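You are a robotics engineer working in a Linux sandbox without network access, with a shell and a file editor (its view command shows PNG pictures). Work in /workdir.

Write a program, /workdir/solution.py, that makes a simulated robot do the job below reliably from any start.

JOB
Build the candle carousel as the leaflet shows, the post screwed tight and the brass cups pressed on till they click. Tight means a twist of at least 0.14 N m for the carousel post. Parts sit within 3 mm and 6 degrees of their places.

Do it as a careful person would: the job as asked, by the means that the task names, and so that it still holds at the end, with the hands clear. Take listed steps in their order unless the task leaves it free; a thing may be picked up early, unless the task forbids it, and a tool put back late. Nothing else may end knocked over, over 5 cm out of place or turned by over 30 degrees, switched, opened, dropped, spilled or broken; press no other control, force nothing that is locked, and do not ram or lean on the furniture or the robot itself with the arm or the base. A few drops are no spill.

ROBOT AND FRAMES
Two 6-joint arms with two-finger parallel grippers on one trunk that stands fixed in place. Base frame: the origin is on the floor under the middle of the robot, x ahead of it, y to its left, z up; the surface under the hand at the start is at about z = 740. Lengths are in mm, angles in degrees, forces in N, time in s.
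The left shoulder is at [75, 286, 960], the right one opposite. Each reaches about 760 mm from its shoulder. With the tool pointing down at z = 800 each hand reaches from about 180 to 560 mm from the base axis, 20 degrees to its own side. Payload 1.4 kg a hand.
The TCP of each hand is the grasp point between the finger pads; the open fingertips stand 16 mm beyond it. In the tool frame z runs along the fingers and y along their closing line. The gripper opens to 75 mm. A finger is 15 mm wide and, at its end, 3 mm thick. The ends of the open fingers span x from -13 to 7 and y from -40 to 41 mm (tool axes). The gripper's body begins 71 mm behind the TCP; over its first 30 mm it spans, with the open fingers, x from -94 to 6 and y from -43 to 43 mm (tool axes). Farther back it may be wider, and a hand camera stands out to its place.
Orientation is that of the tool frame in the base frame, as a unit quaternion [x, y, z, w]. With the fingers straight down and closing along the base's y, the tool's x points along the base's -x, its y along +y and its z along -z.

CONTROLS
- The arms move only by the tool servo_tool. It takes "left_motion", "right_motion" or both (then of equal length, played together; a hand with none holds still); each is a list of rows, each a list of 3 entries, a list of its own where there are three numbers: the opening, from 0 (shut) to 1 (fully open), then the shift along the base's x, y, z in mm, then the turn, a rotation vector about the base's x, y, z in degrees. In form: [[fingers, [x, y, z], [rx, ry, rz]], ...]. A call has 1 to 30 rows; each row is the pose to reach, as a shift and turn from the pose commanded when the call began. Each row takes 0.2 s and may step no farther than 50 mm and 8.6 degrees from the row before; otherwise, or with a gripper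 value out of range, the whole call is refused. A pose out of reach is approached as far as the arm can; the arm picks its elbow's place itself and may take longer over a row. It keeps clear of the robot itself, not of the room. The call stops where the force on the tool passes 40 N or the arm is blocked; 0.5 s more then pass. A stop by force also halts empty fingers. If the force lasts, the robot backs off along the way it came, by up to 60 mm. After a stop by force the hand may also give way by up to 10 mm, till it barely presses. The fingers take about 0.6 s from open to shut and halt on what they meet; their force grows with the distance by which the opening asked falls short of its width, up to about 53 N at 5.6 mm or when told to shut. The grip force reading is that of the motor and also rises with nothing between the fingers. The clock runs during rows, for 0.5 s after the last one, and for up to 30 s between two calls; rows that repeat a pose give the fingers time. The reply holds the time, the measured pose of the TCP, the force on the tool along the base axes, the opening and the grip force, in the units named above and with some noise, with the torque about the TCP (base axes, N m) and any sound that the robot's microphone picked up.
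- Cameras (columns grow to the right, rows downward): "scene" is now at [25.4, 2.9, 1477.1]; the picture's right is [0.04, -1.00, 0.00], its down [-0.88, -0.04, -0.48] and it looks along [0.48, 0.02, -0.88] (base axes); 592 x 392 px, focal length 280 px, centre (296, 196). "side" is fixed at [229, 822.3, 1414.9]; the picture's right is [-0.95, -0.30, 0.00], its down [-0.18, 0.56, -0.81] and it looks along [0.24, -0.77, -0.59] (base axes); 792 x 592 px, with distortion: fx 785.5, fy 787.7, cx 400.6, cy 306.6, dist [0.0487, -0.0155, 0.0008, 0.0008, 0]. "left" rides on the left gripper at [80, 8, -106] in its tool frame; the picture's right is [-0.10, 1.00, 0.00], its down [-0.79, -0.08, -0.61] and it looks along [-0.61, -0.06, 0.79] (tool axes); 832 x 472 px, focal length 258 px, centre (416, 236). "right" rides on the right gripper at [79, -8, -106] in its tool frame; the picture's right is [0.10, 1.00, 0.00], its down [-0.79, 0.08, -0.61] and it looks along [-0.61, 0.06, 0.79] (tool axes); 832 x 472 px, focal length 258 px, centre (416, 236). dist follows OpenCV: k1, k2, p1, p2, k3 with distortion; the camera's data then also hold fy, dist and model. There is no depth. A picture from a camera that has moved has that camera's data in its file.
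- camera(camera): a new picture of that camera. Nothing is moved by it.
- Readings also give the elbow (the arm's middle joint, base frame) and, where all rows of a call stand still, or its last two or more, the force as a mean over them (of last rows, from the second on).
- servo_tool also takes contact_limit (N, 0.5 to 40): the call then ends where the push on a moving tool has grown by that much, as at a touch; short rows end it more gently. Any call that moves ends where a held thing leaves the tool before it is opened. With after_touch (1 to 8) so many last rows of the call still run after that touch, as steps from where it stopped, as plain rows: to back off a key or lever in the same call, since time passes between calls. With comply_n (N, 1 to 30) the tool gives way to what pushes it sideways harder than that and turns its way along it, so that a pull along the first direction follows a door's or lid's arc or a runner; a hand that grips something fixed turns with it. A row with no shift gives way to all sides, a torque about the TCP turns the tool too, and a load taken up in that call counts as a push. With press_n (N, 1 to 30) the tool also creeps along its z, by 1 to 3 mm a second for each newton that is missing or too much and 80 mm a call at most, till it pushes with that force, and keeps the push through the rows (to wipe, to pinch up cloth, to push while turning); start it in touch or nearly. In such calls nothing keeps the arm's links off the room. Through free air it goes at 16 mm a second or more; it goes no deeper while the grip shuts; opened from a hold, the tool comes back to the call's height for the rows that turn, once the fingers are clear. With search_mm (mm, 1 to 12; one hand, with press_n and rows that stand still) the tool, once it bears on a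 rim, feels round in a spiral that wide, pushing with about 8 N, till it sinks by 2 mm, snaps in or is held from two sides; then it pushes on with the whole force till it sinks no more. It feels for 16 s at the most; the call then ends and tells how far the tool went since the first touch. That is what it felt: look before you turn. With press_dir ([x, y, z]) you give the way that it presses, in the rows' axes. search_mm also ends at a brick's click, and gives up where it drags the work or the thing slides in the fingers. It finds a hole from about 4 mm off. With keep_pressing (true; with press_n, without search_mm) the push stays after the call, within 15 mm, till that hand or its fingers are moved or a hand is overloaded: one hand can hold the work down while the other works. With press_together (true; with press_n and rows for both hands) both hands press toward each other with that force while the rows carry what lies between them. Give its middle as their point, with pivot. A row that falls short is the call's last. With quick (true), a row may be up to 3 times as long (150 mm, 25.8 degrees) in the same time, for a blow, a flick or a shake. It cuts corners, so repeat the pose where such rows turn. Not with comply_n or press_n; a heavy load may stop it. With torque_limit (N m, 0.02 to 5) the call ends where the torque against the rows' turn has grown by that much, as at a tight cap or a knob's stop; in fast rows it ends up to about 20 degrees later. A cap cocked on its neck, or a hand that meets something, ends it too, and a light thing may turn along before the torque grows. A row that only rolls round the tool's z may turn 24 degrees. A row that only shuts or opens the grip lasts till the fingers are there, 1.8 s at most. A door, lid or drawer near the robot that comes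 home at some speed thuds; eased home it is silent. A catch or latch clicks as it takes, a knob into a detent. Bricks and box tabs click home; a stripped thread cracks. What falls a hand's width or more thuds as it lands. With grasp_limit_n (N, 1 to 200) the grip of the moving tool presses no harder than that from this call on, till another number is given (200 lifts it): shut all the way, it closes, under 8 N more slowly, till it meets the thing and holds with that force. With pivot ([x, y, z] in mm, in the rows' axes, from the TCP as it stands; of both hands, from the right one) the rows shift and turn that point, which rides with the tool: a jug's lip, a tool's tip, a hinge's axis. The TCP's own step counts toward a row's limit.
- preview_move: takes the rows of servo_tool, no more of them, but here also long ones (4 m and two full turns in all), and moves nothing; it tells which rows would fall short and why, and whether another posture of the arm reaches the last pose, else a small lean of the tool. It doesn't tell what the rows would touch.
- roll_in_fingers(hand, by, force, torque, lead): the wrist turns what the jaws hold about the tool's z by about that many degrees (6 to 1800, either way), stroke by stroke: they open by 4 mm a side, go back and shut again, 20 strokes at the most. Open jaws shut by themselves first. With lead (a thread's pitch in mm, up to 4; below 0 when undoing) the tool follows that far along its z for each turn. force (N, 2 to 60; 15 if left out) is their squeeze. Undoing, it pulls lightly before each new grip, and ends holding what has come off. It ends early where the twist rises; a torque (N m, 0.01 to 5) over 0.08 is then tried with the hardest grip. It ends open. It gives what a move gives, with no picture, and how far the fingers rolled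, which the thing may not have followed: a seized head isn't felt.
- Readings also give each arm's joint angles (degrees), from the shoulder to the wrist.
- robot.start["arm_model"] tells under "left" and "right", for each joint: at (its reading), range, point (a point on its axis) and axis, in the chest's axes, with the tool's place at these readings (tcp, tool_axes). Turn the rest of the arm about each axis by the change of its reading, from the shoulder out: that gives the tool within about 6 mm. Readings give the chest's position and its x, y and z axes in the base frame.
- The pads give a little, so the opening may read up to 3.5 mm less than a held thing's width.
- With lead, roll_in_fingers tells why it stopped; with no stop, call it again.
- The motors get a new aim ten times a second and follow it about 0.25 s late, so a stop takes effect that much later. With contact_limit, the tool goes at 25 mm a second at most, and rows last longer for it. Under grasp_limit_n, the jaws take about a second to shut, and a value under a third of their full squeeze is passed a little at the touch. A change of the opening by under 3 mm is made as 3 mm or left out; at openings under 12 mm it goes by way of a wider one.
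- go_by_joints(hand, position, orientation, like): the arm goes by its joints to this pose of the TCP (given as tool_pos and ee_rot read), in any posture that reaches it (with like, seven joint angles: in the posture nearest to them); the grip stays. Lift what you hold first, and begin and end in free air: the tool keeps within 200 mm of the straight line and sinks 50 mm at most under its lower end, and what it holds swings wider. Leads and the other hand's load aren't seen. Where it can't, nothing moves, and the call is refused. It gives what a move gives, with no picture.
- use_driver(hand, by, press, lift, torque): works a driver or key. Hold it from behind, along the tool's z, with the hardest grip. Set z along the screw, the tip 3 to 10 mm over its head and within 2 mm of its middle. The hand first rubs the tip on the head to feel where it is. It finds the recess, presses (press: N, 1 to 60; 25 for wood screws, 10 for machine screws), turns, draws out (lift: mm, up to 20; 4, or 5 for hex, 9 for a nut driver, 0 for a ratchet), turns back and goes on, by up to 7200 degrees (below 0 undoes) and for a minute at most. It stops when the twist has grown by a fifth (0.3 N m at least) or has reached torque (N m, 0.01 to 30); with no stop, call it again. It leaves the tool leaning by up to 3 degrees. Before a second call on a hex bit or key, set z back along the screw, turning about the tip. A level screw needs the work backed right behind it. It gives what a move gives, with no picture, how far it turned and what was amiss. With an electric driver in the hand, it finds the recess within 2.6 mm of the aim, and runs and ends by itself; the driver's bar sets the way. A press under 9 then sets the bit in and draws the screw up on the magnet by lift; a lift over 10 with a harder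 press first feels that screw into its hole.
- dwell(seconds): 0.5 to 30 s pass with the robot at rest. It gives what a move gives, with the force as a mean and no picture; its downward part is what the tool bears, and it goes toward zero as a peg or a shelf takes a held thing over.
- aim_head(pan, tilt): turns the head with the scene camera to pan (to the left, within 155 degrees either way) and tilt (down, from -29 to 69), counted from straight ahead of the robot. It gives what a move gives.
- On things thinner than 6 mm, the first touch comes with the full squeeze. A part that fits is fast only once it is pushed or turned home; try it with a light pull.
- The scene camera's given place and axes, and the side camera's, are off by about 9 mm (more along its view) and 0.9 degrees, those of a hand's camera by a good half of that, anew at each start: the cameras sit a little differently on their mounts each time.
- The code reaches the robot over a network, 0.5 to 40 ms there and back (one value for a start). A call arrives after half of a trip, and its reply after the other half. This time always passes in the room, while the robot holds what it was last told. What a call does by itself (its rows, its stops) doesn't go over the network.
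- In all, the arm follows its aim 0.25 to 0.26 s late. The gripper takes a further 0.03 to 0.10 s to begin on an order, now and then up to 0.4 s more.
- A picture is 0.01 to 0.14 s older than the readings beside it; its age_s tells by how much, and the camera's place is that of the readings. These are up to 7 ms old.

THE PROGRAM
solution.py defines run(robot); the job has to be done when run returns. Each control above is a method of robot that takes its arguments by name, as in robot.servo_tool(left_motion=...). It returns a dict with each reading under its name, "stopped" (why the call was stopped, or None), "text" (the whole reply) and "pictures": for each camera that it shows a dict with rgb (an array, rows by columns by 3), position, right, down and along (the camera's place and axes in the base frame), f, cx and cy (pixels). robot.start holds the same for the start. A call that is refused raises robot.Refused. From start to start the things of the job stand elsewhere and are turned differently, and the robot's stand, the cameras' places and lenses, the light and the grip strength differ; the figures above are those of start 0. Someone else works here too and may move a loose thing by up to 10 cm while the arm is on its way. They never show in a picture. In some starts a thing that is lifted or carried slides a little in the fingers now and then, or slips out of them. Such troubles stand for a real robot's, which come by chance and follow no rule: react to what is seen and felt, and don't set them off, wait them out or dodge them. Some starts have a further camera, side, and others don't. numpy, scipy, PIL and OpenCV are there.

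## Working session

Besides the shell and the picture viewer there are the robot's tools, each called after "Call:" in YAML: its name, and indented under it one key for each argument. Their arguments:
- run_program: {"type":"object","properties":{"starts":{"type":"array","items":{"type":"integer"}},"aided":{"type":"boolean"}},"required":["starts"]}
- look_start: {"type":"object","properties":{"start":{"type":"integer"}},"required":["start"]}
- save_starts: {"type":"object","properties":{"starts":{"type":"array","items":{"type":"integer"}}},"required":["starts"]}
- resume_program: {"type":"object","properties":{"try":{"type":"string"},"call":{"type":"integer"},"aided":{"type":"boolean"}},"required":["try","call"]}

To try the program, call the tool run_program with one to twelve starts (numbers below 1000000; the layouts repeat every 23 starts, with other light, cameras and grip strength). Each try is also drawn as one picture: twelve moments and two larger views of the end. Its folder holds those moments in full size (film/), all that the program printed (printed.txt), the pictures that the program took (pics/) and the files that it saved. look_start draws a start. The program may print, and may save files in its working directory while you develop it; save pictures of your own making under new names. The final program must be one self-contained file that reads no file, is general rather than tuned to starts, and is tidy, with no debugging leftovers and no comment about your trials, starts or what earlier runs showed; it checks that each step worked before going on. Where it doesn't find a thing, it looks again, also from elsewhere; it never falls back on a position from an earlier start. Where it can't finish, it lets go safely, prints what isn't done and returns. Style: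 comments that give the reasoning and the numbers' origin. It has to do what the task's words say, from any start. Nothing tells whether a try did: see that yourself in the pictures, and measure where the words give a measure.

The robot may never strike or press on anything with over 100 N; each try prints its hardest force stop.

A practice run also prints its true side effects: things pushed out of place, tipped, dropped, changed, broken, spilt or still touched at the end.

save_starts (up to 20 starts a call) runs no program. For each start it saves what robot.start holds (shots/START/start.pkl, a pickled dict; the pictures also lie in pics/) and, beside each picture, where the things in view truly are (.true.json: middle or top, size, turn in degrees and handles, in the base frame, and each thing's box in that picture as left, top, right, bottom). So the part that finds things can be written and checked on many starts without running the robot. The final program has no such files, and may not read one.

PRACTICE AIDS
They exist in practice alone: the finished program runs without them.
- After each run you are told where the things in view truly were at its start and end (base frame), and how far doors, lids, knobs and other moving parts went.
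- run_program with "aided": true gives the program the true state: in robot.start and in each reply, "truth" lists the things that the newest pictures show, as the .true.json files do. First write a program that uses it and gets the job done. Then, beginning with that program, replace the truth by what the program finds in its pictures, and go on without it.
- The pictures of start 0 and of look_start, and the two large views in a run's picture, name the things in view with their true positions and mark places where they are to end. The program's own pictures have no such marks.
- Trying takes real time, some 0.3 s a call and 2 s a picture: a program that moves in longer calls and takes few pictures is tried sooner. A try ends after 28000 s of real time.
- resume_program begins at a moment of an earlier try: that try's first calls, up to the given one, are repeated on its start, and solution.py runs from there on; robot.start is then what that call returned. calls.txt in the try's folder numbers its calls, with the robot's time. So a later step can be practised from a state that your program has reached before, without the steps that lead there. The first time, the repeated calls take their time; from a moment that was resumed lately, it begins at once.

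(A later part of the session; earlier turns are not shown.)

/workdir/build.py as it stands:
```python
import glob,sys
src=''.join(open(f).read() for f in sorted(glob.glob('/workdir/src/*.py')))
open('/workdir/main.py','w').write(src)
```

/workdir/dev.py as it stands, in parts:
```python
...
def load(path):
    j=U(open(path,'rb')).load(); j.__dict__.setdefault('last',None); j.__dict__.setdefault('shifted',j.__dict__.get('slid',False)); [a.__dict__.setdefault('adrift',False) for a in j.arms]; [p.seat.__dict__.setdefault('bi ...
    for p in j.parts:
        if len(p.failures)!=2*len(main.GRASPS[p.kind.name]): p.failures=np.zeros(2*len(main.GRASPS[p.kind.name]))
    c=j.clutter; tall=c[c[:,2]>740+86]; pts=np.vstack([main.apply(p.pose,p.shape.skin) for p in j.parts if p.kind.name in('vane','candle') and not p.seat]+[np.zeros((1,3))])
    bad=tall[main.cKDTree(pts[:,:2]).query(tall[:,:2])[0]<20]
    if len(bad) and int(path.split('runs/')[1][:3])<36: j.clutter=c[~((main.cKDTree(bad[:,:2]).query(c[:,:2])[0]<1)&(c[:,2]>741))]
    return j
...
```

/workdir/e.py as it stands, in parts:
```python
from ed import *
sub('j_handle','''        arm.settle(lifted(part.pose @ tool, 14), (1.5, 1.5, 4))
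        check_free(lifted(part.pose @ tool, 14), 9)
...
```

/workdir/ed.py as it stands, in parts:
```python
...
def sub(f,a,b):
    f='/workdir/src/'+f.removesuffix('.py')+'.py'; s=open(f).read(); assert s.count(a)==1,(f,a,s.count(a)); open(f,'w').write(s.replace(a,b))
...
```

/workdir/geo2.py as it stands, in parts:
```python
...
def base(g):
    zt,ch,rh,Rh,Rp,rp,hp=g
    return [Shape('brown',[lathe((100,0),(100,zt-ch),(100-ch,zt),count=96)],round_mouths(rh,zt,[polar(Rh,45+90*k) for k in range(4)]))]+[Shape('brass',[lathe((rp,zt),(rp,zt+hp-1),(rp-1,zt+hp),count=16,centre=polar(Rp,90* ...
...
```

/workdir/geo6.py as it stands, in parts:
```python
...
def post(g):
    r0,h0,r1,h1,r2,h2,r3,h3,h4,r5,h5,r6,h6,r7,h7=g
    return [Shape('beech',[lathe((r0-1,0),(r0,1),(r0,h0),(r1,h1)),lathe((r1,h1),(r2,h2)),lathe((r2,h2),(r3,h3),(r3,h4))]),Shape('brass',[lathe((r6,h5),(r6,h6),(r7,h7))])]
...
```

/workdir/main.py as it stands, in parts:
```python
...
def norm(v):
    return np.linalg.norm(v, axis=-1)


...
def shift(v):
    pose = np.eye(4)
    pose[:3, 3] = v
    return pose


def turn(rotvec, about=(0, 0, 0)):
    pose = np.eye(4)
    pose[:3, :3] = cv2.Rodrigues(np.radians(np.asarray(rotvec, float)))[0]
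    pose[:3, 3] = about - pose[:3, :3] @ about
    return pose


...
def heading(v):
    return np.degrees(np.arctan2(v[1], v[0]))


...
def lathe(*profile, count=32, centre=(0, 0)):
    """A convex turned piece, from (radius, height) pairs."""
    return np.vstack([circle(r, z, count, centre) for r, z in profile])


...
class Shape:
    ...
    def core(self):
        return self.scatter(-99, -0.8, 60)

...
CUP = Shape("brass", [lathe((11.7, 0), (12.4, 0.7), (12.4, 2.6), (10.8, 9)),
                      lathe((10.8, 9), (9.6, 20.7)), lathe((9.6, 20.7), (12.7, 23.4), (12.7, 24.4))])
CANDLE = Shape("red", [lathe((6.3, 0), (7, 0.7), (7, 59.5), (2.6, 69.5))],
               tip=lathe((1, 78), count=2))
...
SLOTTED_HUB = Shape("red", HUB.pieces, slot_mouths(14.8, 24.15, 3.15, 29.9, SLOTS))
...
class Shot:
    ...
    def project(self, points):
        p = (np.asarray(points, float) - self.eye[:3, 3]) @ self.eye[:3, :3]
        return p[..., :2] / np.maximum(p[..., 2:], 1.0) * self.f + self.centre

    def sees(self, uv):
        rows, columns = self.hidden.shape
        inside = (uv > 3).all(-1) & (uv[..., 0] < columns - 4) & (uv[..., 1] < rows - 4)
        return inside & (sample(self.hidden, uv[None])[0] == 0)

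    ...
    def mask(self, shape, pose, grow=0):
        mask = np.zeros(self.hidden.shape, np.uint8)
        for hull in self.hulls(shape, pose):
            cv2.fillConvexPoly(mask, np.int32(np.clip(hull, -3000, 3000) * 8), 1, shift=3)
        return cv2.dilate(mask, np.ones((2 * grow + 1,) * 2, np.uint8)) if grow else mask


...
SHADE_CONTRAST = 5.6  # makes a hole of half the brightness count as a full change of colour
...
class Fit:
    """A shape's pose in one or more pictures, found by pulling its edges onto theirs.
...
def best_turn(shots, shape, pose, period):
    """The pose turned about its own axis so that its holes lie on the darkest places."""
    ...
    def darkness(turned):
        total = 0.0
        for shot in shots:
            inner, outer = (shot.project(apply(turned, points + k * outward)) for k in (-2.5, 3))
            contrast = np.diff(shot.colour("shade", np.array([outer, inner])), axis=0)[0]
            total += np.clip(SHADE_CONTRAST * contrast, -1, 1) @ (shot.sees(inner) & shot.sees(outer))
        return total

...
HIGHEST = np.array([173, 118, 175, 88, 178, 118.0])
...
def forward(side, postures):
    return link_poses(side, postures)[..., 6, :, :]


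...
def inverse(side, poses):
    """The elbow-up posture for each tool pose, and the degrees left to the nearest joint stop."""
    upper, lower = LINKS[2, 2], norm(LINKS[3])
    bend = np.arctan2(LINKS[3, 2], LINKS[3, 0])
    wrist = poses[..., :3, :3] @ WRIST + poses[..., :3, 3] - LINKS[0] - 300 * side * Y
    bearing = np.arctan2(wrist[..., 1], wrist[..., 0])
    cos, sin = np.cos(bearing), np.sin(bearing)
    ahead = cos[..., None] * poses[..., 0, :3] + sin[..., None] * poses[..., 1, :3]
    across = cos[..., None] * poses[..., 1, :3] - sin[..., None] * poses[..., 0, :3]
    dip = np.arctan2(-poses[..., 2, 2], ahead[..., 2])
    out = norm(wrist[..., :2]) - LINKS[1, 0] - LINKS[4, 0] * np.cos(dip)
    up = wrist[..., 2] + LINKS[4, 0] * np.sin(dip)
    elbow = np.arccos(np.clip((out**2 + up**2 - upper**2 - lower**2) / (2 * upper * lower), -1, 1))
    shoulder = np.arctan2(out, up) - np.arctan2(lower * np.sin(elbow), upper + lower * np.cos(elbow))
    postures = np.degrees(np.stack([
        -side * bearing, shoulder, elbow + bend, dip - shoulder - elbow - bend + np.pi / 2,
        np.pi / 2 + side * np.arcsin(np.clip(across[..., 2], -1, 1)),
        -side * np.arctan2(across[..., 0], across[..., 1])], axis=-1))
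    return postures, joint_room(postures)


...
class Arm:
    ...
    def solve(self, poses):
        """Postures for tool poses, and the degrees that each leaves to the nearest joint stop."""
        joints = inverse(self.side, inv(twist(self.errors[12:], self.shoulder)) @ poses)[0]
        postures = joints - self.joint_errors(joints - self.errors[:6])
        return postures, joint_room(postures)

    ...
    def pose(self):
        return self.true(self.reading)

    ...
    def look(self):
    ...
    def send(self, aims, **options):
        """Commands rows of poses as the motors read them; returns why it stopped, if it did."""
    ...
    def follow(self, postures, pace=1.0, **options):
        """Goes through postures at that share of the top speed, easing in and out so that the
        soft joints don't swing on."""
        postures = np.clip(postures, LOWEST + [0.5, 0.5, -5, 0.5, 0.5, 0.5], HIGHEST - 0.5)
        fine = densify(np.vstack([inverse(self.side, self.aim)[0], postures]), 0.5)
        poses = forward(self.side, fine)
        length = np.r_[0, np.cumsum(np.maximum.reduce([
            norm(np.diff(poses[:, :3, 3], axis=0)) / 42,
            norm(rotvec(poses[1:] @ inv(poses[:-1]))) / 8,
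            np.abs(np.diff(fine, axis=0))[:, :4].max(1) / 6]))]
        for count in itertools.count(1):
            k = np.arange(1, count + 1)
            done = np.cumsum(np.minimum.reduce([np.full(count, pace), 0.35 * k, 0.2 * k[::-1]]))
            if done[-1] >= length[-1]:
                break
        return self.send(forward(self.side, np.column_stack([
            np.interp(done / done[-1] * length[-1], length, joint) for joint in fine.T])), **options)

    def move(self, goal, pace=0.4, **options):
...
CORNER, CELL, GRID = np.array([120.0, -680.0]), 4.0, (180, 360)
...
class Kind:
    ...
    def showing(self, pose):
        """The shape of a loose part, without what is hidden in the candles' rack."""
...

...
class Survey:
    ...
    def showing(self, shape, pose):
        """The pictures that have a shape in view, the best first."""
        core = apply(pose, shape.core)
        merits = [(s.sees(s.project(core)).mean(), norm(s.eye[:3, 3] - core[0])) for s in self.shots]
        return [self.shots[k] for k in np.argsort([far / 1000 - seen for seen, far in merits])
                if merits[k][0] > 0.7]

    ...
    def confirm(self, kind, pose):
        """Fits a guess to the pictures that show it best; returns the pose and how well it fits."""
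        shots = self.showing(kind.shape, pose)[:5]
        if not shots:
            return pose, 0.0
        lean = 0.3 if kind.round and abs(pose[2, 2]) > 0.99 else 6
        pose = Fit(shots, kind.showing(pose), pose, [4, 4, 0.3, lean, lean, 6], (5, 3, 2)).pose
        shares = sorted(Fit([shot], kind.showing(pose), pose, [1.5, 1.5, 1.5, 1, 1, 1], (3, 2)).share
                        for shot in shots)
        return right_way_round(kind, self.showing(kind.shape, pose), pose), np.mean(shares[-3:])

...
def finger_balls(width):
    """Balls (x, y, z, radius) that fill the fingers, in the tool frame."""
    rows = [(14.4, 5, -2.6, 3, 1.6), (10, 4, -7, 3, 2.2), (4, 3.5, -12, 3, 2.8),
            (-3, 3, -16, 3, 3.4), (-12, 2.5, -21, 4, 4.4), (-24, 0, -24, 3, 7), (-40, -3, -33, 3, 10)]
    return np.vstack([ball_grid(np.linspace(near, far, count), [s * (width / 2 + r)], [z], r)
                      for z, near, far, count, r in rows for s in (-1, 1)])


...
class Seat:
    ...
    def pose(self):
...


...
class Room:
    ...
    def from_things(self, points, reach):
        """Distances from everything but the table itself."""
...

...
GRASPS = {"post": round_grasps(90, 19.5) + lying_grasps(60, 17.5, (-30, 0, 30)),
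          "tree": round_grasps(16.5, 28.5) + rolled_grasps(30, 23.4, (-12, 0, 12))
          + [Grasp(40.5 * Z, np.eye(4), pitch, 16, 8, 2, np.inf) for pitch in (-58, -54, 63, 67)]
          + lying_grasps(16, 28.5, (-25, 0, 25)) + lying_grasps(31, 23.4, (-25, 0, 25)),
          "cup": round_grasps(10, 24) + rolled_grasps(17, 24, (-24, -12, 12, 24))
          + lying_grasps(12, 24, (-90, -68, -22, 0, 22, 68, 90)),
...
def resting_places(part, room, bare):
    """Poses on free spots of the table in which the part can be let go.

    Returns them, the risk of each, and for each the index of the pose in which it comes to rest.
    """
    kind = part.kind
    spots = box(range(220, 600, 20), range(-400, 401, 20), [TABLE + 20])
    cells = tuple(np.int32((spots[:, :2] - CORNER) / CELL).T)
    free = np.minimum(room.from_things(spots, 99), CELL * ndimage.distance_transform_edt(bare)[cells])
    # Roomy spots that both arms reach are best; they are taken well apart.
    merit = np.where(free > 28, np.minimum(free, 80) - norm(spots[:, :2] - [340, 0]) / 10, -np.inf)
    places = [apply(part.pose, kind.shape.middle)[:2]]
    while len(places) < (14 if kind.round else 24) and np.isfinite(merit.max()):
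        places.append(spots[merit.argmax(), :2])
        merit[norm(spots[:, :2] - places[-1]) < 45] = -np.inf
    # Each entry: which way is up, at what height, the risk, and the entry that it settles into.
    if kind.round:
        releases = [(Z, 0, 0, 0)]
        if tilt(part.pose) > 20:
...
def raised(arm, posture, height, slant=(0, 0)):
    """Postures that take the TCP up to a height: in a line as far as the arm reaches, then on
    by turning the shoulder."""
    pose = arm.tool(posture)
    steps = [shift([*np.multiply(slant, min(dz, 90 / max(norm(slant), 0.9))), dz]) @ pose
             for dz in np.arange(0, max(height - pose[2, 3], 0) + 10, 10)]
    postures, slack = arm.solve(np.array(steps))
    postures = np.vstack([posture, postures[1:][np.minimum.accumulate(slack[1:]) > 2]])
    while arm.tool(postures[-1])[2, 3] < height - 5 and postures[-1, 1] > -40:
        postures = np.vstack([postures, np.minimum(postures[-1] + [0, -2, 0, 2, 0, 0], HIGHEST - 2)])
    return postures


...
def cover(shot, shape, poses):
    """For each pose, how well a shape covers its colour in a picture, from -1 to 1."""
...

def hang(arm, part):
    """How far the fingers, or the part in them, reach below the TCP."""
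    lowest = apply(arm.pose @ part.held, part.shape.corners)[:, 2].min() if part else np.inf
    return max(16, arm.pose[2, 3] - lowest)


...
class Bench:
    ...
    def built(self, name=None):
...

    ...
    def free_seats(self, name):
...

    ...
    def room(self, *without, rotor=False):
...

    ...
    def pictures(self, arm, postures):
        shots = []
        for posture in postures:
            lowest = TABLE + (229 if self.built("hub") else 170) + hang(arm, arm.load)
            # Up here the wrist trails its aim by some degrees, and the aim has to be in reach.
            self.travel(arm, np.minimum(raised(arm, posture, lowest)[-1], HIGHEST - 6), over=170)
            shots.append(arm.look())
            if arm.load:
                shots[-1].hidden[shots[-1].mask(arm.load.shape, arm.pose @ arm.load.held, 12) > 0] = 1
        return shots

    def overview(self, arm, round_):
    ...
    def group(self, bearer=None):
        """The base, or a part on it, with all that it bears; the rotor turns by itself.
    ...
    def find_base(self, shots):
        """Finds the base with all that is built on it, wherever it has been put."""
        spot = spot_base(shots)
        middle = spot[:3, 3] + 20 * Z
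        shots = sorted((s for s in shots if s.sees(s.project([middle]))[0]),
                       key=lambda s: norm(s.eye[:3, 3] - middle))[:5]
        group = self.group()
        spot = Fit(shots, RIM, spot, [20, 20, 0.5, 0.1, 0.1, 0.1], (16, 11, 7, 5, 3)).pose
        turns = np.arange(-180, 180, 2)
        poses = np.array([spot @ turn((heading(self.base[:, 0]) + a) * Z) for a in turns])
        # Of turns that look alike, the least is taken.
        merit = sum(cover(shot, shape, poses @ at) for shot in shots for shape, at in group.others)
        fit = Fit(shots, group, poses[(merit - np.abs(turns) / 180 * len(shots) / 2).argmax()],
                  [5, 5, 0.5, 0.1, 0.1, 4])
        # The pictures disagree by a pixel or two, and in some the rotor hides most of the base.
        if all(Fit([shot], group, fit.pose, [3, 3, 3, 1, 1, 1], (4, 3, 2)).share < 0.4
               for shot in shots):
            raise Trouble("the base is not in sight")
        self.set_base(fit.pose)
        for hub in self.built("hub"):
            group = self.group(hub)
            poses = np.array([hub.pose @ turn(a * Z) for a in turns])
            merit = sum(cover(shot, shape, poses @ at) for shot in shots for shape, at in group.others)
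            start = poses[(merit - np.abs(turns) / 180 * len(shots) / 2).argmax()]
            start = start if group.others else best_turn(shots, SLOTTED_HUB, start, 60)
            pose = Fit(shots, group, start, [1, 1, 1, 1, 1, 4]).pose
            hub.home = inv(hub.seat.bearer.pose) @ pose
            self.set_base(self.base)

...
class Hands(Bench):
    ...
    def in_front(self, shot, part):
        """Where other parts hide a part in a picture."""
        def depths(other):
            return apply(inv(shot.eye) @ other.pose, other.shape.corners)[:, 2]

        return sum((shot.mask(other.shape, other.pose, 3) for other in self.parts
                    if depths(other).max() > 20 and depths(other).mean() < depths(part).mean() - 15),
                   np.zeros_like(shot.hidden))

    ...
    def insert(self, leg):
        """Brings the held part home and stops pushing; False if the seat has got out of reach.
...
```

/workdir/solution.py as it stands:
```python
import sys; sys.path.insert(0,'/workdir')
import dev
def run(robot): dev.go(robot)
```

```bash
cd /workdir && cat src/k_job.py; cat ed.py
```

```text
# ---------------------------------------------------------------------------------------------
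# The job
# ---------------------------------------------------------------------------------------------

PATIENCE = 36  # steps without a further part built in; a step that goes wrong counts thrice


class Builder(Hands):
    def __init__(self, robot):
        super().__init__(robot)
        self.refused = robot.Refused
        self.tight = self.shifted = False
        self.last = None  # the part that was carried last

    def hemmed_in(self, vane):
        """Whether the finished rotor would be in the way of lifting a loose vane."""
        apart = norm(apply(vane.pose, VANE.corners)[:, :2] - self.base[:2, 3]).min()
        room = self.room(vane, rotor=True)
        return apart < 124 or apart < 260 and stances(
            self.ways("vane"), vane.kind, [vane.pose], room)[0].min() > 2.5

    def plan(self, name):
        """The cheapest next carry; parts are only set down on the way if that is much easier."""
        seats = self.free_seats(name) if name == self.due() else []
        parts = self.held() or self.loose(name)
        if not parts:
            raise Trouble(f"no loose {name} is in sight")
        groups = [parts]
        if name == "vane" and not self.built("vane") and len(parts) > 1:
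            groups.insert(0, [vane for vane in parts if self.hemmed_in(vane)])
        for group in filter(None, groups):
            direct = group is parts or len(group) == 1
            leg = min((Leg(self, part, seats, False, direct) for part in group),
                      key=lambda leg: leg.cost)
            # The nearest parts go first, which makes room for setting down the others.
            for part in sorted(group, key=lambda part: part.failures.sum() * 100
                               + part.pose[0, 3] * (part is not self.last)):
                if leg.cost > 4.5:
                    leg = min(leg, Leg(self, part, seats, True, direct), key=lambda leg: leg.cost)
                if leg.cost < 16:
                    break
            if np.isfinite(leg.cost):
                return leg
        return self.make_room(parts)

    def make_room(self, parts):
        """For parts that find no way to a seat: a carry that takes one of them to a better place,
        or else takes away its nearest loose neighbour."""
        def apart(other):
            return min(norm(other.pose[:2, 3] - part.pose[:2, 3]) for part in parts)

        for other in sorted((p for p in self.parts if not p.seat and p is not self.last), key=apart):
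            if apart(other) < 160 and not self.held():
                leg = Leg(self, other, [], True)
                if np.isfinite(leg.cost):
                    return leg
        raise Trouble(f"no hand can bring a {parts[0].kind.name} to its seat")

    def rotor_turn(self):
        """By how much to turn the rotor so that a free slot is easy to reach; 0 if one is."""
        hub, room = self.built("hub")[0], self.room(*self.built("vane"))
        ways = [(arm, grasp) for arm, grasp in self.ways("vane") if grasp.awkward < 5]
        angles = np.arange(-180, 180, 10)
        poses = [hub.pose @ turn(a * Z) @ seat.home for a in angles for seat in self.free_seats("vane")]
        costs = stances(ways, KINDS["vane"], poses, room, push=5)[0]
        costs = (costs + [grasp.awkward for _, grasp in ways]).reshape(len(angles), -1)
        # The rotor doesn't stop exactly, so the angles next to the chosen one have to do as well.
        safe = np.minimum(ndimage.maximum_filter1d(costs, 3, axis=0, mode="wrap"), costs + 4).min(1)
        best = (safe + np.abs(angles) / 60).argmin()
        return angles[best] * (costs[angles == 0].min() > safe[best] + Leg.EFFORT)

    def turn_rotor(self, angle):
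        """Turns the rotor as far that way as a hand can, with a vane between its open fingers."""
        hub, room = self.built("hub")[0], self.room(*self.built("vane"))
        # The fingers go 5 mm, or 10 degrees, before they touch the bar.
        turns = np.array([turn(np.sign(angle) * a * Z) for a in range(0, abs(angle) + 11, 5)])
        options = []
        for arm, vane, grasp in itertools.product(self.arms, self.built("vane"), GRASPS["vane"][:12]):
            costs = stance_costs(arm, hub.pose @ turns @ vane.seat.home @ grasp.pose, grasp, room)
            count = np.argmax(np.r_[costs, np.inf] > 1.5)
            options.append((count - grasp.cost - grasp.awkward / 8, count, arm, vane, grasp))
        _, count, arm, vane, grasp = max(options, key=lambda option: option[0])
        if count < 4:
            return False
        arm.opening = grasp.opening
        self.travel(arm, self.hover(arm, vane.pose @ grasp.pose, 50))
        for height in (18, 2):
            self.find_seat(arm.look(), hub, True)
            arm.move(shift(height * Z) @ vane.pose @ grasp.pose, 0.3)
        tools = shift(2 * Z) @ hub.pose @ turns[:count] @ vane.seat.home @ grasp.pose
        arm.follow(arm.solve(tools)[0], 0.3)
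        hub.home = hub.home @ turns[count - 3]
        self.set_base(self.base)
        self.back_out(arm)
        self.find_seat(arm.look(), hub, True)
        return True

    def base_place(self, middle):
        """A free place from which the base's seats are neither too near nor too far.

        Setting it down misses by up to 8 mm, and the base has to stay within 50 mm of its place.
        """
        wanted = np.clip(np.clip(middle[0], 330, 430) - middle[0], -33, 33)
        things = np.vstack([self.clutter] + [apply(part.pose, part.shape.skin)
                                             for part in self.parts if not part.seat])
        places = middle + box(wanted * np.array([1, 0.75, 0.5]), (0, -12, 12), (0,))
        return next((place for place in places
                     if abs(wanted) > 25 and norm((things - place)[:, :2]).min() > 110), middle)

    def shift_base(self, arm, way):
        """With open fingers round the post: lifts the base a little and sets it down aside."""
        lead, start = arm.lead, arm.pose
        arm.grip(0, 40)
        arm.lean(18 * Z, rows=5)  # its weight of 4 N and the joints' friction take half of this
        goal = shift(way + (arm.pose - start)[2, 3] * Z) @ start
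        arm.move(goal, 0.15)
        arm.settle(goal, (2, 2, 6))
        arm.follow([arm.solve(shift(way - 5 * Z) @ start)[0] + lead], 0.15)
        arm.relax(lead)
        arm.grip(45)
        self.set_base(shift((arm.pose - start)[:3, 3] * [1, 1, 0]) @ self.base)
        self.find_seat(arm.look(), None, True)

    def screw(self, post):
        """Turns the post home, stroke by stroke."""
        spins = np.array([turn(a * Z) for a in range(180, -181, -4)])
        room, options = self.room(post), []
        for arm, grasp in itertools.product(self.arms, GRASPS["post"][2:8]):
            tools = shift(post.pose[:3, 3]) @ spins @ grasp.pose
            postures, slack = arm.solve(tools)
            good = ((slack > 5) & (arm.solve(lifted(tools, 35))[1] > 0)
                    & (room.clearance(arm, postures, 45) > 10))
            runs, count = ndimage.label(good)
            options += [((runs == k).sum() - 10 * grasp.cost + postures[runs == k, 2].min() / 10,
                         arm, tools[runs == k]) for k in range(1, count + 1)]
        if not options:
            raise Trouble("no hand can turn the post")
        _, arm, tools = max(options, key=lambda option: option[0])
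        first, place = post.pose[:3, 3].copy(), self.base_place(self.base[:3, 3])

        def arc(sink=0.0, back=0.0):
            """A stroke round the post; `back` of what the base has drifted is undone on the way."""
            drift = post.pose[:3, 3] - first
            return arm.solve(np.array([shift(drift * [1 - b, 1 - b, 1] - sink * Z) @ tool for b, tool
                                       in zip(np.linspace(0, back, len(tools)), tools)]))[0]

        def thread_left():
            shot = arm.look()
            self.find_seat(shot, None, True)
            fit = Fit([shot], POST, post.pose, [0.5, 0.5, 3, 0.5, 0.5, 1], (5, 3, 2))
            post.home = shift((inv(self.base) @ fit.pose)[2, 3] * Z)
            self.set_base(self.base)
            return post.home[2, 3] - 20

        arm.opening = 45
        self.travel(arm, self.hover(arm, tools[0], 60))
        thread_left()
        arm.move(arm.tool(arc()[0]))
        left = thread_left()
        for _ in range(30):
            arm.settle(arm.tool(arc()[0]), (1, 1, 3))
            lead = arm.lead
            arm.grip(0, 40)
            # Pushing down keeps the base from sliding or turning along.
            stroke = arc(1, 0.5)
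            stroke += arm.spring(-12 * Z, post.pose[:3, 3], stroke)
            arm.follow(stroke[:1], 0.3)
            stopped = arm.follow(stroke, 1.0 if left > 1.3 else 0.6, torque_limit=0.25)
            arm.relax(lead)
            arm.grip(45)
            arm.follow(arc()[:np.abs(arc() - arm.posture).sum(1).argmin() + 1][::-1])
            left = thread_left()
            if stopped and "torque" in stopped and left < 0.8:
                post.home = post.seat.home = shift(20 * Z)
                self.set_base(self.base)
                way = (place - self.base[:3, 3]) * [1, 1, 0]
                self.tight = self.shifted or norm(way) < 15
                if not self.tight:  # one more stroke follows, to be sure that it has stayed tight
                    self.shifted = True
                    arm.follow(arc()[:len(tools) // 2])
                    self.shift_base(arm, way)
                arm.opening = 75
                return self.back_out(arm, 60)
        raise Trouble("the post does not get tight")

    def carry(self, leg):
        """One carry. If it goes wrong, that way of holding the part counts as worse from now on."""
        arm, part, blame = leg.arm, leg.part, 3
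        self.last, fallen = part, self.fallen.copy()
        try:
            if not arm.load and not self.take(leg):
                blame = 1
                return
            self.fallen.add(part.kind.name)
            if leg.grasp.loose:  # the part may have turned in the fingers
                self.feel_held(arm.look(), part, loose=True)
                leg = self.plan(part.kind.name)
            if leg.seat and not self.approach(leg):
                leg = self.plan(part.kind.name)
                if leg.seat:
                    self.approach(leg)
            if not leg.seat:
                self.set_down(leg)
            elif not self.install(leg):
                return
            blame, self.fallen = 0, fallen
        finally:
            part.failures[leg.choice] += blame

    def install(self, leg):
        arm, part = leg.arm, leg.part
        if not self.insert(leg):
            return False
        part.seat, part.home = leg.seat, leg.seat.home
        if part.kind.name == "vane":
            part.home = part.home @ DROOP
        if part.kind.name == "hub":
            part.home = inv(leg.seat.bearer.pose) @ spun_like(part.kind, leg.seat.pose,
                                                              arm.pose @ part.held)
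        self.set_base(self.base)
        self.let_go(leg)
        return self.check(arm.look(), part)

    def check(self, shot, part):
        """Whether a part that has been let go sits at its home; if not, it counts as loose."""
        self.find_seat(shot, part.seat.bearer, False)
        fit = Fit([shot], part.showing, part.pose, [0.5, 0.5, 4, 2, 2, 2], (6, 4, 3, 2))
        off = gap(fit.pose, part.pose)
        if fit.share > 0.35 and off[2] < 2.8 and norm(off[3:5]) < 7:
            return True
        part.seat, part.pose = None, fit.pose
        if fit.share < 0.6:
            raise Trouble(f"a {part.kind.name} is not in its seat")
        return False

    def retreat(self):
        """Stops pushing, frees fingers that hold no part, and rises out of whatever is near."""
        for arm in self.busy if self.parts else []:
            arm.relax(0)
            if not arm.load and arm.opening == 0:
                arm.grip(min(arm.width + 12, 75))
            self.back_out(arm, 30)

    def due(self):
        """The kind of part whose turn it is; None if all are built in."""
        return next((name for name, kind in KINDS.items() if len(self.built(name)) < kind.count),
                    None)

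    def step(self):
        if self.held():
            return self.carry(self.plan(self.held()[0].kind.name))
        if self.built("post") and not self.tight:
            return self.screw(self.built("post")[0])
        if self.due() == "vane" and self.built("vane"):
            angle = self.rotor_turn()
            if angle and self.turn_rotor(angle):
                return None
        return self.carry(self.plan(self.due()))

    def build(self):
        """Works till a last look confirms that all is built, or till it gets no further."""
        troubles, most, idle, sure = 0, 0, 0, False
        while idle < PATIENCE:
            try:
                if not sure:
                    self.retreat()
                    if self.bare is None:
                        self.first_look(troubles)
                    else:
                        self.look_again(troubles)
                    if not self.due():
                        return
                self.step()
                sure = bool(self.due())
            except (Trouble, self.refused) as trouble:
                print("Trouble:", trouble)
                troubles, idle, sure = troubles + 1, idle + 2, False
            most, idle = (len(self.built()), 0) if len(self.built()) > most else (most, idle + 1)

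    def stand_back(self):
        """Sets down what is still held, and takes both hands away."""
        for arm in sorted(self.arms, key=lambda arm: not arm.load):
            try:
                if arm.load:
                    self.retreat()
                    self.set_down(Leg(self, arm.load, [], True))
                self.park(arm)
            except (Trouble, self.refused) as trouble:
                print("Trouble:", trouble)


def run(robot):
    builder = Builder(robot)
    try:
        builder.build()
    finally:
        builder.stand_back()
    lacking = [f"{kind.count - len(builder.built(name))} x {name}" for name, kind in KINDS.items()
               if len(builder.built(name)) < kind.count] + ["tightening the post"] * (not builder.tight)
    print("Not done: " + ", ".join(lacking) if lacking else "The carousel is built.")
"development only: small editing helpers"
def sub(f,a,b):
    f='/workdir/src/'+f.removesuffix('.py')+'.py'; s=open(f).read(); assert s.count(a)==1,(f,a,s.count(a)); open(f,'w').write(s.replace(a,b))
def between(f,a,b,new):
    f='/workdir/src/'+f.removesuffix('.py')+'.py'; s=open(f).read(); assert s.count(a)==1,(f,a,s.count(a)); i=s.index(a); j=s.index(b,i+1) if b else len(s); open(f,'w').write(s[:i]+new+s[j:])
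```

```bash
cd /workdir && cp -r src src_049 && cat > /tmp/tidy.py <<'EOF'
import sys; sys.path.insert(0,'/workdir')
from ed import sub
sub('b_shapes','''                      lathe((10.8, 9), (9.6, 20.7)), lathe((9.6, 20.7), (12.7, 23.4), (12.7, 24.4))])''',
'''                      lathe((10.8, 9), (9.6, 20.7)),
                      lathe((9.6, 20.7), (12.7, 23.4), (12.7, 24.4))])''')
sub('c_vision','''            total += np.clip(SHADE_CONTRAST * contrast, -1, 1) @ (shot.sees(inner) & shot.sees(outer))
''','''            seen = shot.sees(inner) & shot.sees(outer)
            total += np.clip(SHADE_CONTRAST * contrast, -1, 1) @ seen
''')
sub('d_arm','''    shoulder = np.arctan2(out, up) - np.arctan2(lower * np.sin(elbow), upper + lower * np.cos(elbow))
''','''    shoulder = np.arctan2(out, up) - np.arctan2(np.sin(elbow), upper / lower + np.cos(elbow))
''')
sub('d_arm','''        return self.send(forward(self.side, np.column_stack([
            np.interp(done / done[-1] * length[-1], length, joint) for joint in fine.T])), **options)
''','''        rows = [np.interp(done / done[-1] * length[-1], length, joint) for joint in fine.T]
        return self.send(forward(self.side, np.column_stack(rows)), **options)
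''')
sub('f_parts','''        merits = [(s.sees(s.project(core)).mean(), norm(s.eye[:3, 3] - core[0])) for s in self.shots]
''','''        merits = [(shot.sees(shot.project(core)).mean(), norm(shot.eye[:3, 3] - core[0]))
                  for shot in self.shots]
''')
sub('f_parts','''        shares = sorted(Fit([shot], kind.showing(pose), pose, [1.5, 1.5, 1.5, 1, 1, 1], (3, 2)).share
                        for shot in shots)
''','''        shares = sorted(Fit([s], kind.showing(pose), pose, [1.5, 1.5, 1.5, 1, 1, 1], (3, 2)).share
                        for s in shots)
''')
sub('g_world','''    rows = [(14.4, 5, -2.6, 3, 1.6), (10, 4, -7, 3, 2.2), (4, 3.5, -12, 3, 2.8),
            (-3, 3, -16, 3, 3.4), (-12, 2.5, -21, 4, 4.4), (-24, 0, -24, 3, 7), (-40, -3, -33, 3, 10)]
''','''    rows = [(14.4, 5, -2.6, 3, 1.6), (10, 4, -7, 3, 2.2), (4, 3.5, -12, 3, 2.8),
            (-3, 3, -16, 3, 3.4), (-12, 2.5, -21, 4, 4.4), (-24, 0, -24, 3, 7),
            (-40, -3, -33, 3, 10)]
''')
sub('h_plan','''    free = np.minimum(room.from_things(spots, 99), CELL * ndimage.distance_transform_edt(bare)[cells])
''','''    free = np.minimum(room.from_things(spots, 99),
                      CELL * ndimage.distance_transform_edt(bare)[cells])
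''')
sub('h_plan','''        postures = np.vstack([postures, np.minimum(postures[-1] + [0, -2, 0, 2, 0, 0], HIGHEST - 2)])
''','''        higher = np.minimum(postures[-1] + [0, -2, 0, 2, 0, 0], HIGHEST - 2)
        postures = np.vstack([postures, higher])
''')
sub('i_bench','''            shots.append(arm.look())
            if arm.load:
                shots[-1].hidden[shots[-1].mask(arm.load.shape, arm.pose @ arm.load.held, 12) > 0] = 1
        return shots
''','''            shot = arm.look()
            if arm.load:
                shot.hidden |= shot.mask(arm.load.shape, arm.pose @ arm.load.held, 12)
            shots.append(shot)
        return shots
''')
sub('i_bench','''        turns = np.arange(-180, 180, 2)
        poses = np.array([spot @ turn((heading(self.base[:, 0]) + a) * Z) for a in turns])
        # Of turns that look alike, the least is taken.
        merit = sum(cover(shot, shape, poses @ at) for shot in shots for shape, at in group.others)
        fit = Fit(shots, group, poses[(merit - np.abs(turns) / 180 * len(shots) / 2).argmax()],
                  [5, 5, 0.5, 0.1, 0.1, 4])
''','''        fit = Fit(shots, group, best_spin(shots, group, spot @ turn(heading(self.base[:, 0]) * Z)),
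                  [5, 5, 0.5, 0.1, 0.1, 4])
''')
sub('i_bench','''            poses = np.array([hub.pose @ turn(a * Z) for a in turns])
            merit = sum(cover(shot, shape, poses @ at) for shot in shots for shape, at in group.others)
            start = poses[(merit - np.abs(turns) / 180 * len(shots) / 2).argmax()]
            start = start if group.others else best_turn(shots, SLOTTED_HUB, start, 60)
''','''            start = (best_spin(shots, group, hub.pose) if group.others
                     else best_turn(shots, SLOTTED_HUB, hub.pose, 60))
''')
sub('i_bench','''def hang(arm, part):
''','''def best_spin(shots, group, pose):
    """A group's pose, turned about its axis so that what it bears covers its colours. Of turns
    that look alike, the least is taken."""
    turns = np.arange(-180, 180, 2)
    poses = np.array([pose @ turn(a * Z) for a in turns])
    merit = sum(cover(shot, shape, poses @ at) for shot in shots for shape, at in group.others)
    return poses[(merit - np.abs(turns) / 180 * len(shots) / 2).argmax()]


def hang(arm, part):
''')
sub('j_handle','''        return sum((shot.mask(other.shape, other.pose, 3) for other in self.parts
                    if depths(other).max() > 20 and depths(other).mean() < depths(part).mean() - 15),
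''','''        nearer = depths(part).mean() - 15
        return sum((shot.mask(other.shape, other.pose, 3) for other in self.parts
                    if depths(other).max() > 20 and depths(other).mean() < nearer),
''')
sub('k_job','''        for other in sorted((p for p in self.parts if not p.seat and p is not self.last), key=apart):
''','''        others = [part for part in self.parts if not part.seat and part is not self.last]
        for other in sorted(others, key=apart):
''')
sub('k_job','''        poses = [hub.pose @ turn(a * Z) @ seat.home for a in angles for seat in self.free_seats("vane")]
''','''        seats = self.free_seats("vane")
        poses = [hub.pose @ turn(a * Z) @ seat.home for a in angles for seat in seats]
''')
sub('k_job','''        options = []
        for arm, vane, grasp in itertools.product(self.arms, self.built("vane"), GRASPS["vane"][:12]):
''','''        options, by_the_bar = [], GRASPS["vane"][:12]
        for arm, vane, grasp in itertools.product(self.arms, self.built("vane"), by_the_bar):
''')
sub('k_job','''            drift = post.pose[:3, 3] - first
            return arm.solve(np.array([shift(drift * [1 - b, 1 - b, 1] - sink * Z) @ tool for b, tool
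                                       in zip(np.linspace(0, back, len(tools)), tools)]))[0]
''','''            drift, kept = post.pose[:3, 3] - first, np.linspace(1, 1 - back, len(tools))
            return arm.solve(np.array([shift(drift * [share, share, 1] - sink * Z) @ tool
                                       for share, tool in zip(kept, tools)]))[0]
''')
sub('k_job','''               if len(builder.built(name)) < kind.count] + ["tightening the post"] * (not builder.tight)
''','''               if len(builder.built(name)) < kind.count]
    if not builder.tight:
        lacking.append("tightening the post")
''')
EOF
python /tmp/tidy.py && python build.py && awk 'length>100 {print FILENAME": "FNR": "$0}' src/*.py; python -c "import main" && diff -r src src_049 | head -150; grep -n -i -E "trial|\brun [0-9]|start [0-9]|earlier run|debug|TODO" main.py
```

```text
diff -r src/b_shapes.py src_049/b_shapes.py
138,139c138
<                       lathe((10.8, 9), (9.6, 20.7)),
<                       lathe((9.6, 20.7), (12.7, 23.4), (12.7, 24.4))])
---
>                       lathe((10.8, 9), (9.6, 20.7)), lathe((9.6, 20.7), (12.7, 23.4), (12.7, 24.4))])
diff -r src/c_vision.py src_049/c_vision.py
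254,255c254
<             seen = shot.sees(inner) & shot.sees(outer)
<             total += np.clip(SHADE_CONTRAST * contrast, -1, 1) @ seen
---
>             total += np.clip(SHADE_CONTRAST * contrast, -1, 1) @ (shot.sees(inner) & shot.sees(outer))
diff -r src/d_arm.py src_049/d_arm.py
63c63
<     shoulder = np.arctan2(out, up) - np.arctan2(np.sin(elbow), upper / lower + np.cos(elbow))
---
>     shoulder = np.arctan2(out, up) - np.arctan2(lower * np.sin(elbow), upper + lower * np.cos(elbow))
234,235c234,235
<         rows = [np.interp(done / done[-1] * length[-1], length, joint) for joint in fine.T]
<         return self.send(forward(self.side, np.column_stack(rows)), **options)
---
>         return self.send(forward(self.side, np.column_stack([
>             np.interp(done / done[-1] * length[-1], length, joint) for joint in fine.T])), **options)
diff -r src/f_parts.py src_049/f_parts.py
111,112c111
<         merits = [(shot.sees(shot.project(core)).mean(), norm(shot.eye[:3, 3] - core[0]))
<                   for shot in self.shots]
---
>         merits = [(s.sees(s.project(core)).mean(), norm(s.eye[:3, 3] - core[0])) for s in self.shots]
174,175c173,174
<         shares = sorted(Fit([s], kind.showing(pose), pose, [1.5, 1.5, 1.5, 1, 1, 1], (3, 2)).share
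<                         for s in shots)
---
>         shares = sorted(Fit([shot], kind.showing(pose), pose, [1.5, 1.5, 1.5, 1, 1, 1], (3, 2)).share
>                         for shot in shots)
diff -r src/g_world.py src_049/g_world.py
60,61c60
<             (-3, 3, -16, 3, 3.4), (-12, 2.5, -21, 4, 4.4), (-24, 0, -24, 3, 7),
<             (-40, -3, -33, 3, 10)]
---
>             (-3, 3, -16, 3, 3.4), (-12, 2.5, -21, 4, 4.4), (-24, 0, -24, 3, 7), (-40, -3, -33, 3, 10)]
diff -r src/h_plan.py src_049/h_plan.py
164,165c164
<     free = np.minimum(room.from_things(spots, 99),
<                       CELL * ndimage.distance_transform_edt(bare)[cells])
---
>     free = np.minimum(room.from_things(spots, 99), CELL * ndimage.distance_transform_edt(bare)[cells])
279,280c278
<         higher = np.minimum(postures[-1] + [0, -2, 0, 2, 0, 0], HIGHEST - 2)
<         postures = np.vstack([postures, higher])
---
>         postures = np.vstack([postures, np.minimum(postures[-1] + [0, -2, 0, 2, 0, 0], HIGHEST - 2)])
diff -r src/i_bench.py src_049/i_bench.py
56,64d55
< def best_spin(shots, group, pose):
<     """A group's pose, turned about its axis so that what it bears covers its colours. Of turns
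<     that look alike, the least is taken."""
<     turns = np.arange(-180, 180, 2)
<     poses = np.array([pose @ turn(a * Z) for a in turns])
<     merit = sum(cover(shot, shape, poses @ at) for shot in shots for shape, at in group.others)
<     return poses[(merit - np.abs(turns) / 180 * len(shots) / 2).argmax()]
< 
< 
143c134
<             shot = arm.look()
---
>             shots.append(arm.look())
145,146c136
<                 shot.hidden |= shot.mask(arm.load.shape, arm.pose @ arm.load.held, 12)
<             shots.append(shot)
---
>                 shots[-1].hidden[shots[-1].mask(arm.load.shape, arm.pose @ arm.load.held, 12) > 0] = 1
204c194,198
<         fit = Fit(shots, group, best_spin(shots, group, spot @ turn(heading(self.base[:, 0]) * Z)),
---
>         turns = np.arange(-180, 180, 2)
>         poses = np.array([spot @ turn((heading(self.base[:, 0]) + a) * Z) for a in turns])
>         # Of turns that look alike, the least is taken.
>         merit = sum(cover(shot, shape, poses @ at) for shot in shots for shape, at in group.others)
>         fit = Fit(shots, group, poses[(merit - np.abs(turns) / 180 * len(shots) / 2).argmax()],
213,214c207,210
<             start = (best_spin(shots, group, hub.pose) if group.others
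<                      else best_turn(shots, SLOTTED_HUB, hub.pose, 60))
---
>             poses = np.array([hub.pose @ turn(a * Z) for a in turns])
>             merit = sum(cover(shot, shape, poses @ at) for shot in shots for shape, at in group.others)
>             start = poses[(merit - np.abs(turns) / 180 * len(shots) / 2).argmax()]
>             start = start if group.others else best_turn(shots, SLOTTED_HUB, start, 60)
diff -r src/j_handle.py src_049/j_handle.py
38d37
<         nearer = depths(part).mean() - 15
40c39
<                     if depths(other).max() > 20 and depths(other).mean() < nearer),
---
>                     if depths(other).max() > 20 and depths(other).mean() < depths(part).mean() - 15),
diff -r src/k_job.py src_049/k_job.py
54,55c54
<         others = [part for part in self.parts if not part.seat and part is not self.last]
<         for other in sorted(others, key=apart):
---
>         for other in sorted((p for p in self.parts if not p.seat and p is not self.last), key=apart):
67,68c66
<         seats = self.free_seats("vane")
<         poses = [hub.pose @ turn(a * Z) @ seat.home for a in angles for seat in seats]
---
>         poses = [hub.pose @ turn(a * Z) @ seat.home for a in angles for seat in self.free_seats("vane")]
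81,82c79,80
<         options, by_the_bar = [], GRASPS["vane"][:12]
<         for arm, vane, grasp in itertools.product(self.arms, self.built("vane"), by_the_bar):
---
>         options = []
>         for arm, vane, grasp in itertools.product(self.arms, self.built("vane"), GRASPS["vane"][:12]):
147,149c145,147
<             drift, kept = post.pose[:3, 3] - first, np.linspace(1, 1 - back, len(tools))
<             return arm.solve(np.array([shift(drift * [share, share, 1] - sink * Z) @ tool
<                                        for share, tool in zip(kept, tools)]))[0]
---
>             drift = post.pose[:3, 3] - first
>             return arm.solve(np.array([shift(drift * [1 - b, 1 - b, 1] - sink * Z) @ tool for b, tool
>                                        in zip(np.linspace(0, back, len(tools)), tools)]))[0]
303,305c301
<                if len(builder.built(name)) < kind.count]
<     if not builder.tight:
<         lacking.append("tightening the post")
---
>                if len(builder.built(name)) < kind.count] + ["tightening the post"] * (not builder.tight)
```

```bash
cd /workdir && cat dev.py; cat ts.py; ls runs | tail -8; df -h . | tail -1
```

```text
"development only: recording, checkpoints, overlays"
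import pickle,os,sys,time,numpy as np,cv2,main
np.set_printoptions(precision=1,suppress=True,linewidth=190)
class Rec:
    def __init__(s,robot,n=0): s.r=robot; s.start=robot.start; s.Refused=robot.Refused; s.n=n; s.log=[]; s.shots=[]; s.marks={}
    def __getattr__(s,name):
        if name.startswith('_'): raise AttributeError(name)
        def call(**k):
            r=getattr(s.r,name)(**k); s.n+=1; s.log.append((s.n,name,k,{a:b for a,b in r.items() if a!='pictures'})); return r
        return call
R=None
def install(robot,n=0):
    global R; R=Rec(robot,n); look=main.Arm.look; init=main.Fit.__init__
    def look2(a):
        s=look(a); s.rec=dict(n=R.n,arm=a.name,eye=s.eye,tool=s.tool,width=s.width,f=s.f,centre=s.centre,fits=[],tag=sys._getframe(1).f_code.co_name); R.shots.append(s.rec); return s
    def init2(f,shots,shape,prior,*a,**k):
        init(f,shots,shape,prior,*a,**k)
        if len(shots)==1 and hasattr(shots[0],'rec') and shots[0].rec['tag']!='pictures':
            name=[n for n,v in vars(main).items() if isinstance(v,main.Shape) and v.pieces is getattr(shape,'first',shape).pieces and v.mouths is getattr(shape,'first',shape).mouths]; shots[0].rec['fits'].append(dict(shape=name[0] if name else '?',pose=f.pose,prior=prior,share=f.share,count=f.count,doubt=f.doubt))
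    main.Arm.look=look2; main.Fit.__init__=init2; return R
class P(pickle.Pickler):
    def persistent_id(s,o):
        if isinstance(o,Rec): return ('robot',)
        if R and o is R.Refused: return ('none',)
        if isinstance(o,main.Kind): return ('kind',o.name)
        if isinstance(o,main.Shape): return ('shape',[n for n,v in vars(main).items() if v is o][0])
        if isinstance(o,main.Shot): return ('none',)
class U(pickle.Unpickler):
    def persistent_load(s,p): return R if p[0]=='robot' else main.KINDS[p[1]] if p[0]=='kind' else getattr(main,p[1]) if p[0]=='shape' else None
def mark(job,label=''):
    for a in job.arms: a.reply={k:v for k,v in a.reply.items() if k!='pictures'}
    with open(f'ck_{R.n}.pkl','wb') as f: P(f).dump(job)
    R.marks[R.n]=label
def load(path):
    j=U(open(path,'rb')).load(); j.__dict__.setdefault('last',None); j.__dict__.setdefault('shifted',j.__dict__.get('slid',False)); [a.__dict__.setdefault('adrift',False) for a in j.arms]; [p.seat.__dict__.setdefault('bias',0) for p in j.parts if p.seat]; j.__dict__.setdefault('fallen',set()); j.refused=R.Refused if R else None
    for p in j.parts:
        if len(p.failures)!=2*len(main.GRASPS[p.kind.name]): p.failures=np.zeros(2*len(main.GRASPS[p.kind.name]))
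    c=j.clutter; tall=c[c[:,2]>740+86]; pts=np.vstack([main.apply(p.pose,p.shape.skin) for p in j.parts if p.kind.name in('vane','candle') and not p.seat]+[np.zeros((1,3))])
    bad=tall[main.cKDTree(pts[:,:2]).query(tall[:,:2])[0]<20]
    if len(bad) and int(path.split('runs/')[1][:3])<36: j.clutter=c[~((main.cKDTree(bad[:,:2]).query(c[:,:2])[0]<1)&(c[:,2]>741))]
    return j
def save(): pickle.dump(dict(log=R.log,shots=R.shots,marks=R.marks),open('dev.pkl','wb'))
def begin(robot,cls):
    "a fresh job, or the checkpoint named in /workdir/resume.txt if this is a resumed try"
    if robot.start.get('clock',0)>0 or 'left_tool_pos' not in robot.start:
        def off(line):
            d,n=line.split(); j=load(f'/workdir/runs/{d}/ck_{n}.pkl'); S=robot.start
            if 'left_tool_pos' in S: return sum(main.norm(a.reading[:3,3]-S[a.name+'_tool_pos']) for a in j.arms)
            return min(main.norm((a.reading@a.given_mount)[:3,3]-S['pictures'][a.name]['position']) for a in j.arms if a.name in S['pictures'])
        d,n=min(open('/workdir/resume.txt').read().strip().split('\n'),key=off).split()
        install(robot,int(n)); job=load(f'/workdir/runs/{d}/ck_{n}.pkl'); job.__class__=cls; print('resumed',d,n); return job,True
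    return cls(install(robot)),False
def trace(*a):
    with open('trace.txt','a') as f: print(*a,file=f)
class Stop(Exception): pass
class J(main.Builder):
  def miss(s,leg):
    m=super().miss(leg); t='%.1f,%.1f,%.1f'%tuple(m[:3]); s.tr.append(t+"'"*(sys._getframe(1).f_code.co_name=='observe')); return m
  def slide_in(s,*a):
    s.tr.append('['); r=super().slide_in(*a); s.tr.append(']'); return r
  def due(s):
    n=super().due()
    if os.path.exists('/workdir/only.txt'):
      n=next(iter([k for k in open('/workdir/only.txt').read().split() if len(s.built(k))<main.KINDS[k].count]),None if s.tight else 'tree')
    return n
  def go(s,arm,posture,over=95):
    D=s.__dict__.setdefault('dropped',[]); want=open('/workdir/drop.txt').read().split() if os.path.exists('/workdir/drop.txt') else []
    p=arm.load
    if p and D.count(p.kind.name)<want.count(p.kind.name) and main.norm(arm.tool(posture)[:2,3]-s.base[:2,3])<150 and sys._getframe(2).f_code.co_name=='insert' and not getattr(p,'fell',0):
      p.fell=1; D.append(p.kind.name); path=main.route(arm,posture,s.room(),main.apply(p.held,p.shape.skin[:150]),over)
      k=int(len(path)*np.random.default_rng(R.n+int(s.base[0,3]*10)).uniform(.2,.7)); arm.follow(path[:k]); arm.load=None; arm.opening=arm.width+6; arm.follow(path[k:k+20]); raise main.Trouble('TEST drop of a '+p.kind.name)
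    return super().go(arm,posture,over)
  def press(s,leg,*a):
    n=R.n; r=super().press(leg,*a); s.tr+=['P%d%s%d'%(R.n-n,' ' if r else '! ',leg.arm.force[2])]*(R.n>n); return r
  def check(s,shot,part):
    p=part.pose
    try: return super().check(shot,part)
    finally: f=shot.rec['fits'][-1]; s.tr.append('chk %s %.2f%s'%(main.gap(f['pose'],f['prior'])[2:5],f['share'],'' if part.seat else ' LOOSE'))
  def turn_rotor(s,a):
    h=s.built('hub')[0]; p=h.pose; r=super().turn_rotor(a); s.tr.append('turn %d %s got %.0f'%(a,r,main.gap(h.pose,p)[5])); return r
  def retreat(s):
    if not getattr(s,'skip',0): super().retreat()
  def look_again(s,r):
    if r>int(open('/workdir/cap.txt').read()): mark(s); raise Stop
    if not s.__dict__.pop('skip',0): super().look_again(r)
  def take(s,leg):
    try: r=super().take(leg); s.tr+=[] if r else ['REPLAN']; return r
    finally: s.tr.append('w%.1f'%leg.arm.width)
  def lift(s,leg):
    p=leg.arm.pose
    try: super().lift(leg); s.tr.append('lift %s w%.1f'%(main.gap(leg.arm.pose,p)[:3],leg.arm.width)) if leg.part.kind.in_rack(leg.part.pose) else 0
    finally: pass
  def step(s):
    mark(s)
    if os.path.exists('/workdir/stop.txt') and eval(open('/workdir/stop.txt').read()): raise Stop
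    s.tr=[]; s.t0=time.time(); n=R.n
    try: super().step()
    except Exception as t: s.tr.append('TROUBLE %s'%t); raise
    finally: trace(n,*s.tr)
  def carry(s,leg):
    s.tr+=[leg.part.kind.name,leg.arm.name[0],leg.choice%len(main.GRASPS[leg.part.kind.name]),'%s%.1f %.0fs'%('=' if leg.seat else '>',leg.cost,time.time()-s.t0)]; super().carry(leg)
  def screw(s,post):
    b=s.base; super().screw(post); s.tr+=['screw',main.gap(s.base,b)[[0,1,5]]]
  def take_stock(s,shots):
    super().take_stock(shots); trace(R.n,'stock',s.base[:2,3],*['%s%d'%(n[:2],len(s.loose(n))) for n in main.KINDS],[(p.kind.name,round(main.tilt(p.pose))) for p in s.parts if p.kind.round and main.tilt(p.pose)>10])
def go(robot,until=None):
    import traceback
    job,resumed=begin(robot,J)
    try:
        job.skip=resumed; job.build(); mark(job); job.stand_back(); print('built',[len(job.built(k)) for k in main.KINDS])
    except Stop: print('stopped',[len(job.built(k)) for k in main.KINDS])
    except Exception: print(traceback.format_exc()[-700:])
    finally: save()
"development only: short trace: python ts.py RUN START.. ; shows only what is out of the ordinary"
import sys,re
for k in sys.argv[2:]:
    out=[]
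    for l in open(f'runs/{int(sys.argv[1]):03d}_start{k}/trace.txt'):
        w=l.split(); tries=l.count('[ ')-('screw' in l or 'chk [ ' in l)*l.count('chk [ ') ; tries=len(re.findall(r' \[ -?\d+\.\d,',l))
        if w[1] in('stock',): out.append('%s:stock%s'%(w[0],''.join(re.findall(r" [a-z]{2}[1-9]|\(.*?\)",l)))); continue
        if w[1] in('screw','turn','TROUBLE'): out.append(w[0]+':'+re.sub(r'\s+',' ',' '.join(w[1:]))[:60]) if w[1]!='turn' or abs(float(w[2])-float(w[-1]))>15 else 0; continue
        t=re.search('TROUBLE (.*)|LOOSE|REPLAN',l); n=len(re.findall(r"\d,-?\d+\.\d(?: |$|')",l))
        if t or tries>1 or int(w[3])>=(48 if w[1]=='vane' else 19): out.append('%s:%s%s%s%s%s%s'%(w[0],w[1][:2],w[2],w[3],w[4][0],'x%d'%tries if tries>1 else '',' !'+(t.group(1) or t.group(0))[:40] if t else ''))
    print(k,' | '.join(out))
046_start66
046_start67
046_start68
046_start79
046_start80
047_start66
048_start66
049_start58
/dev/vda        252G  6.9G   75G   9% /
```

```bash
cd /workdir && cp main.py solution.py && cp main.py single_050.py && md5sum solution.py
```

```text
5f798e44914581fe12abb4f2eb7ad6b8  solution.py
```

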